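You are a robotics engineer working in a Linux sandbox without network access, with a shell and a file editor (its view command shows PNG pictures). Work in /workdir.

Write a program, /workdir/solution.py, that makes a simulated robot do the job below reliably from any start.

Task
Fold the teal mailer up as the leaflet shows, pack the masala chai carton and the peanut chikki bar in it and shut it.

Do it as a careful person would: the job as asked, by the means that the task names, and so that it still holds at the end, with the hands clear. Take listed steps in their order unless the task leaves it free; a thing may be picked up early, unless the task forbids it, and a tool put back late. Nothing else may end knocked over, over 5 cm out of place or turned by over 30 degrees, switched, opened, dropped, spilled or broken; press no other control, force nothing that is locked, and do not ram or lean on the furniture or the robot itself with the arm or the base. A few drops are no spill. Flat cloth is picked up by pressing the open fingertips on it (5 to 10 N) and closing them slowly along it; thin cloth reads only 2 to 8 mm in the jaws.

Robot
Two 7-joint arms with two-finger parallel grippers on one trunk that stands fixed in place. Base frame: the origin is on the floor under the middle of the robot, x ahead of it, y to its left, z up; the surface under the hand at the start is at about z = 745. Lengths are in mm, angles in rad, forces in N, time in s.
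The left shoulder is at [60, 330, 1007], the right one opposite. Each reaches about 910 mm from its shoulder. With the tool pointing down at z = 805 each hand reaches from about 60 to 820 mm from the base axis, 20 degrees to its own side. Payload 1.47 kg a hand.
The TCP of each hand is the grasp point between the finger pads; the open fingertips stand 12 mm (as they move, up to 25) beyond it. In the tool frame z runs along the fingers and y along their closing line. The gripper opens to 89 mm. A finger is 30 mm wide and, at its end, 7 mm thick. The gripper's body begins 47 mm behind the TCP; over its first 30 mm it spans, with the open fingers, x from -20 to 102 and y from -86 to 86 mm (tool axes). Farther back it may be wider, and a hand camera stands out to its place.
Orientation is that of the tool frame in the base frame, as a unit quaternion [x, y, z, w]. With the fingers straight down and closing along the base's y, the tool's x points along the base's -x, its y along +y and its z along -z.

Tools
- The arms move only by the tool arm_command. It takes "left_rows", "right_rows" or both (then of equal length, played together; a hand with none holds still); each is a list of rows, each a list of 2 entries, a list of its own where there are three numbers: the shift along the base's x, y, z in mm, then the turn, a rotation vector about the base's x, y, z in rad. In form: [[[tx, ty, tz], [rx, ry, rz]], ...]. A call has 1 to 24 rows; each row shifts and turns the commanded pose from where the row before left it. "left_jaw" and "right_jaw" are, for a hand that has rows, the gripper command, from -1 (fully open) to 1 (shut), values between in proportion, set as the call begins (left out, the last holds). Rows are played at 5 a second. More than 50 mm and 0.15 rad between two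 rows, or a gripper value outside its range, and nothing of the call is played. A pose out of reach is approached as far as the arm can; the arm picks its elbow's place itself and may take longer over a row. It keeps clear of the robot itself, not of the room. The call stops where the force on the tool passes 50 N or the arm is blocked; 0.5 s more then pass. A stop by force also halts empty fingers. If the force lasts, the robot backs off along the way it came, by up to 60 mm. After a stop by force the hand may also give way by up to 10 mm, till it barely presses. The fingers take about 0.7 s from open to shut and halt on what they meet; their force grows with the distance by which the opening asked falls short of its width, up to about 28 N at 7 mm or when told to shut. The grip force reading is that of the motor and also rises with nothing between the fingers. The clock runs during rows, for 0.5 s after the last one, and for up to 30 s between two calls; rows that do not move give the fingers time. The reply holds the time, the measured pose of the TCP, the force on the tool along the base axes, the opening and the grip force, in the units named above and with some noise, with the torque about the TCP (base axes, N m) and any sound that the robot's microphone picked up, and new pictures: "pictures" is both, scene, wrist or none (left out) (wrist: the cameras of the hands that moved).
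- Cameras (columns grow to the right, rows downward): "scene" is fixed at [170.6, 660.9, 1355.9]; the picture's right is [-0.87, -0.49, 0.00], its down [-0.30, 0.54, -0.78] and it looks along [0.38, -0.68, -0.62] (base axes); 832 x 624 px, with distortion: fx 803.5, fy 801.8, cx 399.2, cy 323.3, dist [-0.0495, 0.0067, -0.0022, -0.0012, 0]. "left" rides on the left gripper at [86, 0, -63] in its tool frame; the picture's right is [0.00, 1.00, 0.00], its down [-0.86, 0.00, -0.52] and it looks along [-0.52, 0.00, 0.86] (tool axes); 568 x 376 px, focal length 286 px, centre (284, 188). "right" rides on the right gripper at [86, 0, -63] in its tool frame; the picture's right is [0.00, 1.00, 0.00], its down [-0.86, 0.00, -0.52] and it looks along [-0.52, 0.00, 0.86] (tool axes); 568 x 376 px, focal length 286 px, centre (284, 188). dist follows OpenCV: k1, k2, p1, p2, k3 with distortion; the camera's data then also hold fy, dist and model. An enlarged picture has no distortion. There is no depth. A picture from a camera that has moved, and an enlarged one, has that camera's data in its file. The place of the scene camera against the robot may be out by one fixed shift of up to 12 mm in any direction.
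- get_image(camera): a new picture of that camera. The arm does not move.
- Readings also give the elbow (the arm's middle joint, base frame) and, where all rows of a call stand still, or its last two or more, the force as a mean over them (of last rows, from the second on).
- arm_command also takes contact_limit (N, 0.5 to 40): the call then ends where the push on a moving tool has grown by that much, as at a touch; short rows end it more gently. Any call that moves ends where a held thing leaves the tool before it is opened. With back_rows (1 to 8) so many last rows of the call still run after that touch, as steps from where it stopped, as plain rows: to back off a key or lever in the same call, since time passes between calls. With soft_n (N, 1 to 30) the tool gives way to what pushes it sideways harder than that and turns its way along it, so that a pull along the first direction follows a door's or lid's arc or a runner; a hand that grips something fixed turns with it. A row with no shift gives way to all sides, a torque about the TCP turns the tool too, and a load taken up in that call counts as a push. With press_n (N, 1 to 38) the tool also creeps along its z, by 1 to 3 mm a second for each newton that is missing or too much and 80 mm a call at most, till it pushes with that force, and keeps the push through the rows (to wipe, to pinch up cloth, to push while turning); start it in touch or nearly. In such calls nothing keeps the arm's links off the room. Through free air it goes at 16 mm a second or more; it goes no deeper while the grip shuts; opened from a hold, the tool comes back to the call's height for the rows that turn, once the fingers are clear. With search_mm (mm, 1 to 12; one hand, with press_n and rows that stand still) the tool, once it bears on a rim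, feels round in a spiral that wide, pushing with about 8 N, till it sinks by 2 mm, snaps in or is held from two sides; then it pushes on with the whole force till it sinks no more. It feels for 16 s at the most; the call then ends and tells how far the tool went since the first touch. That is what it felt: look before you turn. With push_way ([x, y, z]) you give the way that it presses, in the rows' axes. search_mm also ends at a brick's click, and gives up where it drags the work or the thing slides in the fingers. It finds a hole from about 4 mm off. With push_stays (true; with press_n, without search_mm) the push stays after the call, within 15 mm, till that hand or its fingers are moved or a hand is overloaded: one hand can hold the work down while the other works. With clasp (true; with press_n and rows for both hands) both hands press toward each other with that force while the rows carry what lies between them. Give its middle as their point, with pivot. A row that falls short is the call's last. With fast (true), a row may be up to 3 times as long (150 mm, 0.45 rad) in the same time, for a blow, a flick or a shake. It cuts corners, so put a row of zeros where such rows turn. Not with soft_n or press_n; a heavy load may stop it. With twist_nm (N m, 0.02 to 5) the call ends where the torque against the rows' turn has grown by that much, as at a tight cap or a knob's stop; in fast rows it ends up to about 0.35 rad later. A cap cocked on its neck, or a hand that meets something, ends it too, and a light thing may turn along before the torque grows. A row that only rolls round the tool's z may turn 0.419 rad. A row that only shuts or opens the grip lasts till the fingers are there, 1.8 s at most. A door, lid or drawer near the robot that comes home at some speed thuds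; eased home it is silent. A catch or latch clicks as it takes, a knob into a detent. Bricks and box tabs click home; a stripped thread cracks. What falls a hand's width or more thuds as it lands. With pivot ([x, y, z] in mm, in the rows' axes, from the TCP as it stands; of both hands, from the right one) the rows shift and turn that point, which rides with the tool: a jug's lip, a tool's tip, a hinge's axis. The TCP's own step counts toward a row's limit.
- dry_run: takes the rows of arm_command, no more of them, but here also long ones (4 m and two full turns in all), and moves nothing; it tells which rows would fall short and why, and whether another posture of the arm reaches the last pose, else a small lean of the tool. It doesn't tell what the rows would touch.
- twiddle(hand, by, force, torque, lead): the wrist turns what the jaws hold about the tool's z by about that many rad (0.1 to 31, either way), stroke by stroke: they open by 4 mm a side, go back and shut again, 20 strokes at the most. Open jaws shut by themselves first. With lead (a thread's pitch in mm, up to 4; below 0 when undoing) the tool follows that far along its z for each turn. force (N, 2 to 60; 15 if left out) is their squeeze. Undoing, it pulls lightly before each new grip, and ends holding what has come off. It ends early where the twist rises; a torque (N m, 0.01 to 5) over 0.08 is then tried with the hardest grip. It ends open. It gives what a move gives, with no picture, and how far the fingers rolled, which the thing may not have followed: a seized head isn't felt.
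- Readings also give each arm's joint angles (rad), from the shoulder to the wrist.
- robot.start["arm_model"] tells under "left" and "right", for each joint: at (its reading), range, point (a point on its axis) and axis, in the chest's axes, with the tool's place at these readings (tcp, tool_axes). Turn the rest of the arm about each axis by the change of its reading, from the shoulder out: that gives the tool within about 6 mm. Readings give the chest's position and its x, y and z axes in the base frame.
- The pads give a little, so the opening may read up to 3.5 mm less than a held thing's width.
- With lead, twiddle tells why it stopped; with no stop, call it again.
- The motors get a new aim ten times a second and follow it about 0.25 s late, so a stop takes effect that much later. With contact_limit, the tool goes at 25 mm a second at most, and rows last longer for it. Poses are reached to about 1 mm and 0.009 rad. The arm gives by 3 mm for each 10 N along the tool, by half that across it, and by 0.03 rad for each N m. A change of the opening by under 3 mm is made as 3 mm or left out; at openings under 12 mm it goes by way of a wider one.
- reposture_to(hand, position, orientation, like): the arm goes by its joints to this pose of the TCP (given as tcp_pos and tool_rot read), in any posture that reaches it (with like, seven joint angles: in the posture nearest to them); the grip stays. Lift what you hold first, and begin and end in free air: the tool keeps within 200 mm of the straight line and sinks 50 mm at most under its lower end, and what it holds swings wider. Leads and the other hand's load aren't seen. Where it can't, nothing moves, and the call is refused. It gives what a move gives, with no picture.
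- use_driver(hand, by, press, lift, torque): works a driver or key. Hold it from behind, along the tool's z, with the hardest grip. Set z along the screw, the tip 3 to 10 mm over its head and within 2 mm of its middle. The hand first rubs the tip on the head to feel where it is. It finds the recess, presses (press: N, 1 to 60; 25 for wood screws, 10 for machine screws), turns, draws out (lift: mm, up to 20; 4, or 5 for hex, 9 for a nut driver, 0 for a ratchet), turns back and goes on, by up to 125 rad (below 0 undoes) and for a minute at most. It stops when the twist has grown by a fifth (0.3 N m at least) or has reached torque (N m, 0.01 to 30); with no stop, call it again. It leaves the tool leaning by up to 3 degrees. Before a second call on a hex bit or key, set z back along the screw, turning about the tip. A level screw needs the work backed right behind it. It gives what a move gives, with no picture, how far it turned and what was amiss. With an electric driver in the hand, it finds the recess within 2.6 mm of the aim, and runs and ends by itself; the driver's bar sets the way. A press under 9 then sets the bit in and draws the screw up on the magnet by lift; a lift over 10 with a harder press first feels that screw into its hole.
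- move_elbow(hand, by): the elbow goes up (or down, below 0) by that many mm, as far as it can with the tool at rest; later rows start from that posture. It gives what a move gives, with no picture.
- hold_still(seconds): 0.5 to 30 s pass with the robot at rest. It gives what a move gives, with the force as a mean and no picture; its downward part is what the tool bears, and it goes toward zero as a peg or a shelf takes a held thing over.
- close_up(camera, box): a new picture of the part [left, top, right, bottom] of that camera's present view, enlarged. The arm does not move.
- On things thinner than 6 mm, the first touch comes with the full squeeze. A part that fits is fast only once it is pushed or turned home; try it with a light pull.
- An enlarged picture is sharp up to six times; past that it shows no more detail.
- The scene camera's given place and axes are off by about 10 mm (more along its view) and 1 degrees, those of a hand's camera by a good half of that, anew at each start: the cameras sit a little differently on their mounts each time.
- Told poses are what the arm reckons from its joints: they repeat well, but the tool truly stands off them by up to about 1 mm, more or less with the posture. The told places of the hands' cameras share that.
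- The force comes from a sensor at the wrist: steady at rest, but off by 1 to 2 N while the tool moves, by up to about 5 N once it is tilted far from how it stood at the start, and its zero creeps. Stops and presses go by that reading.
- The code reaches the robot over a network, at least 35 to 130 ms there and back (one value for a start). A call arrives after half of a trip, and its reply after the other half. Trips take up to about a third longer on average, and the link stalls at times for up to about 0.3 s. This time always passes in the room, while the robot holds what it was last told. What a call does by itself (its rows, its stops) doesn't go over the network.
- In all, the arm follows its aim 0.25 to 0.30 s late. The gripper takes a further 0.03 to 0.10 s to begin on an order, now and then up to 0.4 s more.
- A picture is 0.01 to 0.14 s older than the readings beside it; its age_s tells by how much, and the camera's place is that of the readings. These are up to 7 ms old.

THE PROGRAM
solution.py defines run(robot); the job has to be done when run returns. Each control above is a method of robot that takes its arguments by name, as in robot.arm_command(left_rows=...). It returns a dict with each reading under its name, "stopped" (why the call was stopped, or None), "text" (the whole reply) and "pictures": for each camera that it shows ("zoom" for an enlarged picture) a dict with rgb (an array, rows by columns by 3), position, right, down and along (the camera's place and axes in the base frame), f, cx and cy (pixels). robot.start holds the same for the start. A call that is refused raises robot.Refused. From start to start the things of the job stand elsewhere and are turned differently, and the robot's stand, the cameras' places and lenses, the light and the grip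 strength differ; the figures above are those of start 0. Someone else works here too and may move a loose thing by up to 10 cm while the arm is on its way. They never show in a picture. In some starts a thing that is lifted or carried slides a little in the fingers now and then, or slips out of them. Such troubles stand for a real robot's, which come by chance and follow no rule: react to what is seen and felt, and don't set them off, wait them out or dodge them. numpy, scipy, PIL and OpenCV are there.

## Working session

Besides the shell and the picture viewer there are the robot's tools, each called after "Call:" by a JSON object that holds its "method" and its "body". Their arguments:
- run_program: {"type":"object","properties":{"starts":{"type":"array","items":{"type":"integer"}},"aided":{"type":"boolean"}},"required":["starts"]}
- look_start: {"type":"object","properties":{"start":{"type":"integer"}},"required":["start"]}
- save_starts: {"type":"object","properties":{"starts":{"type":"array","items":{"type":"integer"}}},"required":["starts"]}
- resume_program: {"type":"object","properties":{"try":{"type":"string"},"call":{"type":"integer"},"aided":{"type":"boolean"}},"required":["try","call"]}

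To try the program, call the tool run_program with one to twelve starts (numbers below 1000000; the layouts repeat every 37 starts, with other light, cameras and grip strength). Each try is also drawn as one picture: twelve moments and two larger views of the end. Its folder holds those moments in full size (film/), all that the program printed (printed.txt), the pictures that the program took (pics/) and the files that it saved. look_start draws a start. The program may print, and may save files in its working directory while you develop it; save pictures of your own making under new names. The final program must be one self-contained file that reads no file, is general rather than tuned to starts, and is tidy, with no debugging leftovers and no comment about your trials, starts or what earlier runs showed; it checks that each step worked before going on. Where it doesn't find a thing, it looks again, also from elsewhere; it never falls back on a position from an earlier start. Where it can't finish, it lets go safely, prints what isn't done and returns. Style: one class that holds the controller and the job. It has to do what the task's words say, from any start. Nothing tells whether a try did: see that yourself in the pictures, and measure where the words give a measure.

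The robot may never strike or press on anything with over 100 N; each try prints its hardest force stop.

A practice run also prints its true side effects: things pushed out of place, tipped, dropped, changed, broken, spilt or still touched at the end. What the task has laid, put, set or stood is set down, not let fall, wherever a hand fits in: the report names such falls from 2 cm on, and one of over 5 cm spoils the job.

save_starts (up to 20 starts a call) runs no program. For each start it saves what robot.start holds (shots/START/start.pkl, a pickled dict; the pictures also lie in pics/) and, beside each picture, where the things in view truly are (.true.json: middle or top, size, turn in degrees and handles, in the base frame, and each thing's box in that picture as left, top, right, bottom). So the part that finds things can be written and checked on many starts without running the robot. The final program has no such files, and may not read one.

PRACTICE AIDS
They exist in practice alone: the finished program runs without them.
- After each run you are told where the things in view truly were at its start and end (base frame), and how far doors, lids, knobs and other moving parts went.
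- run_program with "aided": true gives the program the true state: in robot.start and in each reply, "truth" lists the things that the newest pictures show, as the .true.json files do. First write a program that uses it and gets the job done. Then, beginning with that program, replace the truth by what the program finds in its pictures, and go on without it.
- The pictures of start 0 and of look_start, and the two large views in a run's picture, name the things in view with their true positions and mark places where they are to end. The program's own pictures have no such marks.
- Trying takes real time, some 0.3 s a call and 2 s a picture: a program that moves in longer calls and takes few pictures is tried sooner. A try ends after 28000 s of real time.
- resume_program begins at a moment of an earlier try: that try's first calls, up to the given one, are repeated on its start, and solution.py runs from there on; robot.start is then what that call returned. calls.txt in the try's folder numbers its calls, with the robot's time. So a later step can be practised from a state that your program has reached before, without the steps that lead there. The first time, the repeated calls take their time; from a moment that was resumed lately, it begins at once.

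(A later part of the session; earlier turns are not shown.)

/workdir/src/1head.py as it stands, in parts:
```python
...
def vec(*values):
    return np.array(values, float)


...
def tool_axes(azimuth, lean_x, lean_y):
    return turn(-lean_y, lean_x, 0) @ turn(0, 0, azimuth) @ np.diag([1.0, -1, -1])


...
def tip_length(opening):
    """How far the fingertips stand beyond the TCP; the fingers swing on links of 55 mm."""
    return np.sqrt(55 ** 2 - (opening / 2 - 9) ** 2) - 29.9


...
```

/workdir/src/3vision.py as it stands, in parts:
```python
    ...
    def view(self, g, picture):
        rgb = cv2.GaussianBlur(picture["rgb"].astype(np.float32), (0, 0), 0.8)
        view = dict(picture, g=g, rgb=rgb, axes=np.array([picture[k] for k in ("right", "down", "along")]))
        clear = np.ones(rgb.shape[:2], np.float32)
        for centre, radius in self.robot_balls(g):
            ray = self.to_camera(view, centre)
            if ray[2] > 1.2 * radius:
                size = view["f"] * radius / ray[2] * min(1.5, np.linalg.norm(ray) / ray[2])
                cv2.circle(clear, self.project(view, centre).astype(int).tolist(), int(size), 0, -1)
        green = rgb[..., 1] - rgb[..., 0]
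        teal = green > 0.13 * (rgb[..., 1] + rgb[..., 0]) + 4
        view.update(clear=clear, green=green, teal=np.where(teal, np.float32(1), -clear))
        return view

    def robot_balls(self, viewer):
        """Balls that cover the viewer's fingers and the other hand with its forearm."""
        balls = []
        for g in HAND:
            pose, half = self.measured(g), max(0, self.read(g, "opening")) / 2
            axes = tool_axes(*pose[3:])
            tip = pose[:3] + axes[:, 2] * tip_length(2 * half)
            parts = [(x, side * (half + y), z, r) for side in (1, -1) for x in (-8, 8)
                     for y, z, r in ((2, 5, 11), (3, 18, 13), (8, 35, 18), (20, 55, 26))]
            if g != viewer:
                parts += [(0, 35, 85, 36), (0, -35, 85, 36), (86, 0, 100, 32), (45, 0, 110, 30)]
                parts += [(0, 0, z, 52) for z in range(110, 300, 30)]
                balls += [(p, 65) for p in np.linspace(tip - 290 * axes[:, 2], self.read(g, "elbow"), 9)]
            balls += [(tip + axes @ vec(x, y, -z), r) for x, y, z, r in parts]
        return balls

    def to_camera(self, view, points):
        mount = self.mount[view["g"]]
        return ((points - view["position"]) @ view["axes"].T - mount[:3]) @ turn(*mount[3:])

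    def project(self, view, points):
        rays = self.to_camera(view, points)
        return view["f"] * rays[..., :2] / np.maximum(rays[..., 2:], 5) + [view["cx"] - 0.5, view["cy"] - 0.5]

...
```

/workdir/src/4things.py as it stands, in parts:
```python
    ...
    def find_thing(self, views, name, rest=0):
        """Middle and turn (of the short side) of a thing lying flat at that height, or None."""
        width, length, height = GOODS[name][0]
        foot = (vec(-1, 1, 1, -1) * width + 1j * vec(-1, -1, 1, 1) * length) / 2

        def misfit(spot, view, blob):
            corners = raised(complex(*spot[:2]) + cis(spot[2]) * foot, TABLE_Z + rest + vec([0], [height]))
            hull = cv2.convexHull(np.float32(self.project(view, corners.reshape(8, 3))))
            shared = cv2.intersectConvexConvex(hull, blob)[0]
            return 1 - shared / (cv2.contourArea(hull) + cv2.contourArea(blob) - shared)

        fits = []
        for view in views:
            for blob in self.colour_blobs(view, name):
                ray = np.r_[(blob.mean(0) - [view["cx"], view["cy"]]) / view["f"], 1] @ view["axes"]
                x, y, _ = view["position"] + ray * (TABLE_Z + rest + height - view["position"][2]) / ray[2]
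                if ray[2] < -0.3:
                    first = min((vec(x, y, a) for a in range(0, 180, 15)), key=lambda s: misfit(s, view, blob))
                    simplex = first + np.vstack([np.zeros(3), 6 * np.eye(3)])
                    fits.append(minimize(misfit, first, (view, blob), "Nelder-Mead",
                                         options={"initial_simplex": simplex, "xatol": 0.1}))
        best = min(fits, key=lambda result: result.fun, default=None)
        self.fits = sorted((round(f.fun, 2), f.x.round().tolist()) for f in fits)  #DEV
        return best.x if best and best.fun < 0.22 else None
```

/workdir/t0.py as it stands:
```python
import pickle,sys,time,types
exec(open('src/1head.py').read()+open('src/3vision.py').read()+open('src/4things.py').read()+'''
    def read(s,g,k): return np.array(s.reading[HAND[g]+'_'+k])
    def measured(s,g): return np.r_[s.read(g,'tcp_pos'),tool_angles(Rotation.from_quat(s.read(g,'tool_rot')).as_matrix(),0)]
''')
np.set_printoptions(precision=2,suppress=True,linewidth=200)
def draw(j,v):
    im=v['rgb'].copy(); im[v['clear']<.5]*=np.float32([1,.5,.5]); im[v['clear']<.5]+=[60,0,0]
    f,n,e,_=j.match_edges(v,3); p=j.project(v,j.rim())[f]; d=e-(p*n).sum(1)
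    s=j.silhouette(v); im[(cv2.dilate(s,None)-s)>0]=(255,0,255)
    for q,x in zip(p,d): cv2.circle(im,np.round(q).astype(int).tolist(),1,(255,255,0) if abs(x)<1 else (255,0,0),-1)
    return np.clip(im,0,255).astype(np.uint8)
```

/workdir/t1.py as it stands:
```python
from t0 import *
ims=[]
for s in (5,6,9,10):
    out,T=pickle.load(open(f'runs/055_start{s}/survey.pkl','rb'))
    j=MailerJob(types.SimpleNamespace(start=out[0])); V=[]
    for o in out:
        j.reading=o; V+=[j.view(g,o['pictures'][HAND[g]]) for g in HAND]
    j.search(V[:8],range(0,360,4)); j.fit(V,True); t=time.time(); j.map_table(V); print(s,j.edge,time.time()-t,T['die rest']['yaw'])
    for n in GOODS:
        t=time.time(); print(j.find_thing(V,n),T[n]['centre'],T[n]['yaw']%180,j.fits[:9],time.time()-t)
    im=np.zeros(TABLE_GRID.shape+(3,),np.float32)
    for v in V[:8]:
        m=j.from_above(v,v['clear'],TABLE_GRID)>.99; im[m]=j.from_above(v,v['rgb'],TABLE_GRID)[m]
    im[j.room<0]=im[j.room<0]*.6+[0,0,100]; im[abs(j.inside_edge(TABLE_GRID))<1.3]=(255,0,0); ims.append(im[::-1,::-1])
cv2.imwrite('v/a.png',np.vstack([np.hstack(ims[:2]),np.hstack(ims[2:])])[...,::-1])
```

View /workdir/v/a.png

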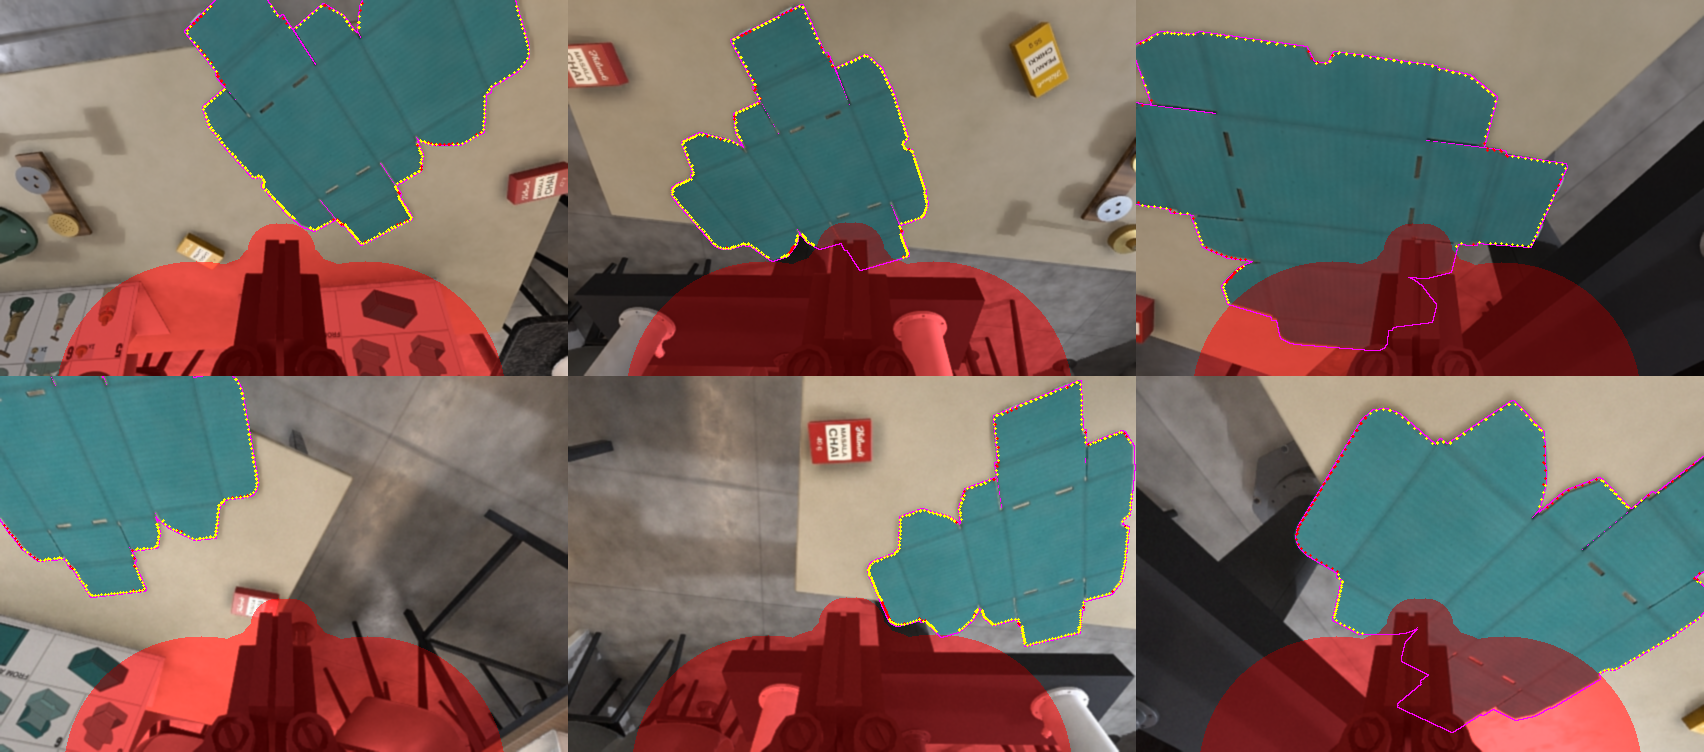

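```bash
cd /workdir; python3 - <<'E'
s=open('src/3vision.py').read()
a=s.index("        clear = np.ones(rgb"); b=s.index("        green = rgb")
s=s[:a]+"        clear = self.clear_part(view)\n"+s[b:]
a=s.index("    def robot_balls"); b=s.index("    def to_camera")
s=s[:a]+'''    def clear_part(self, view):
        """1 where the view is free, 0 on its hand's fingers and on the other hand and forearm."""
        g, clear = view["g"], np.ones(view["rgb"].shape[:2], np.float32)
        half = self.read(g, "opening") / 2
        for side in (1, -1):
            for profile in ([(-2, -2), (6, -2), (14, 30), (14, 55), (-2, 55)], [(-2, 44), (26, 44), (45, 70), (-half, 70)]):
                part = [self.on_hand(g, x, side * (half + y), back) for x in (-17, 17) for y, back in profile]
                cv2.fillConvexPoly(clear, cv2.convexHull(np.int32(self.project(view, np.array(part)))), 0)
        half = self.read(-g, "opening") / 2
        balls = [(0, side * y, back, radius) for side in (1, -1)
                 for y, back, radius in ((half, 6, 18), (half + 4, 28, 22), (half + 14, 52, 28), (32, 85, 36))]
        balls += [(86, 0, 100, 32), (45, 0, 115, 30)] + [(0, 0, back, 52) for back in range(120, 300, 30)]
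        balls = [(self.on_hand(-g, *ball[:3]), ball[3]) for ball in balls]
        balls += [(centre, 65) for centre in np.linspace(balls[-1][0], self.read(-g, "elbow"), 9)]
        for centre, radius in balls:
            ray = self.to_camera(view, centre)
            if ray[2] > max(radius, 0.5 * np.linalg.norm(ray)):
                size = view["f"] * radius * np.linalg.norm(ray) / ray[2] ** 2
                cv2.circle(clear, self.project(view, centre).astype(int).tolist(), int(size), 0, -1)
        return clear

'''+s[b:]
open('src/3vision.py','w').write(s)
s=open('t0.py').read()
s=s.replace("    def measured(","    def on_hand(s,g,x=0,y=0,back=0): p=s.measured(g); return p[:3]+tool_axes(*p[3:])@vec(x,y,tip_length(max(0,s.read(g,'opening')))-back)\n    def measured(")
open('t0.py','w').write(s)
E
sed -i "s/,T\['die rest'\]\['yaw'\]//" t1.py; sed -i 's/(round(f.fun, 2), f.x.round().tolist())/(round(float(f.fun), 2), *f.x.round().astype(int).tolist())/' src/4things.py; python3 t1.py
```

```text
5 (np.complex128(351.4251929177617+96.18009957493553j), np.float64(11.5)) 0.4139528274536133
[398.   399.37 147.32] [397.0, 399.0, 755.0] 147.0 [(0.03, 398, 399, 147), (0.04, 398, 399, 148), (0.05, 398, 400, 147), (0.06, 397, 399, 148), (0.15, 398, 399, 153)] 0.027132749557495117
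[739.9  -52.7  102.99] [741.0, -54.0, 753.0] 100.0 [(0.08, 740, -53, 103), (0.1, 742, -54, 102), (0.25, 646, -656, 30), (0.37, 631, -662, 9), (0.44, 740, -52, 96), (0.49, 728, -74, 15), (0.61, 554, -447, 41), (0.61, 664, -320, 91), (0.68, 541, -452, -1)] 0.07938718795776367
6 (np.complex128(362.7938623144008-188.1395337077777j), np.float64(-9.0)) 0.3207080364227295
[575.62  68.01  51.83] [577.0, 68.0, 755.0] 52.0 [(0.06, 575, 67, 51), (0.06, 576, 68, 52), (0.06, 576, 71, 44), (0.08, 576, 67, 49), (0.08, 576, 69, 53), (0.08, 578, 68, 50)] 0.032233476638793945
[ 511.71 -492.66  136.56] [512.0, -495.0, 753.0] 137.0 [(0.04, 512, -493, 137), (0.11, 511, -494, 139), (0.26, 502, -491, -17), (0.3, 352, -817, 122), (0.33, 543, -975, 2), (0.35, 523, -641, 77), (0.47, 512, -492, 143), (0.57, 499, -472, 120), (0.6, 354, -710, 145)] 0.05736041069030762
9 (np.complex128(333.38374103055384+154.6449344959925j), np.float64(13.5)) 0.37334656715393066
[363.59 405.96  28.76] [363.0, 408.0, 755.0] 29.0 [(0.03, 364, 406, 29), (0.04, 364, 406, 28), (0.04, 364, 407, 29), (0.06, 363, 405, 27), (0.07, 363, 406, 30)] 0.02643895149230957
[593.81 -69.37 108.11] [594.0, -69.0, 753.0] 108.0 [(0.03, 594, -69, 108), (0.03, 594, -69, 108), (0.05, 594, -68, 109), (0.05, 595, -68, 108), (0.07, 595, -68, 108), (0.13, 675, -653, 33), (0.2, 590, -61, 127), (0.29, 661, -656, 15), (0.37, 686, -322, 102)] 0.09518194198608398
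10 (np.complex128(347.786874034643-73.01793758182228j), np.float64(-7.5)) 0.29709672927856445
[647.46 186.39   2.27] [648.0, 185.0, 755.0] 3.0 [(0.02, 647, 186, 2), (0.02, 649, 187, 2), (0.04, 649, 185, 4), (0.09, 650, 184, 179), (0.27, 649, 174, 3), (0.43, 650, 187, 3), (0.66, 628, 184, 166)] 0.03764176368713379
[ 653.4 -407.1  127.7] [654.0, -408.0, 753.0] 127.0 [(0.05, 653, -407, 128), (0.06, 654, -407, 125), (0.51, 494, -587, 62), (0.56, 343, -680, 143), (0.73, 492, -580, 102)] 0.02818751335144043[ WARN:0@5.469] global loadsave.cpp:1063 imwrite_ Unsupported depth image for selected encoder is fallbacked to CV_8U.
```

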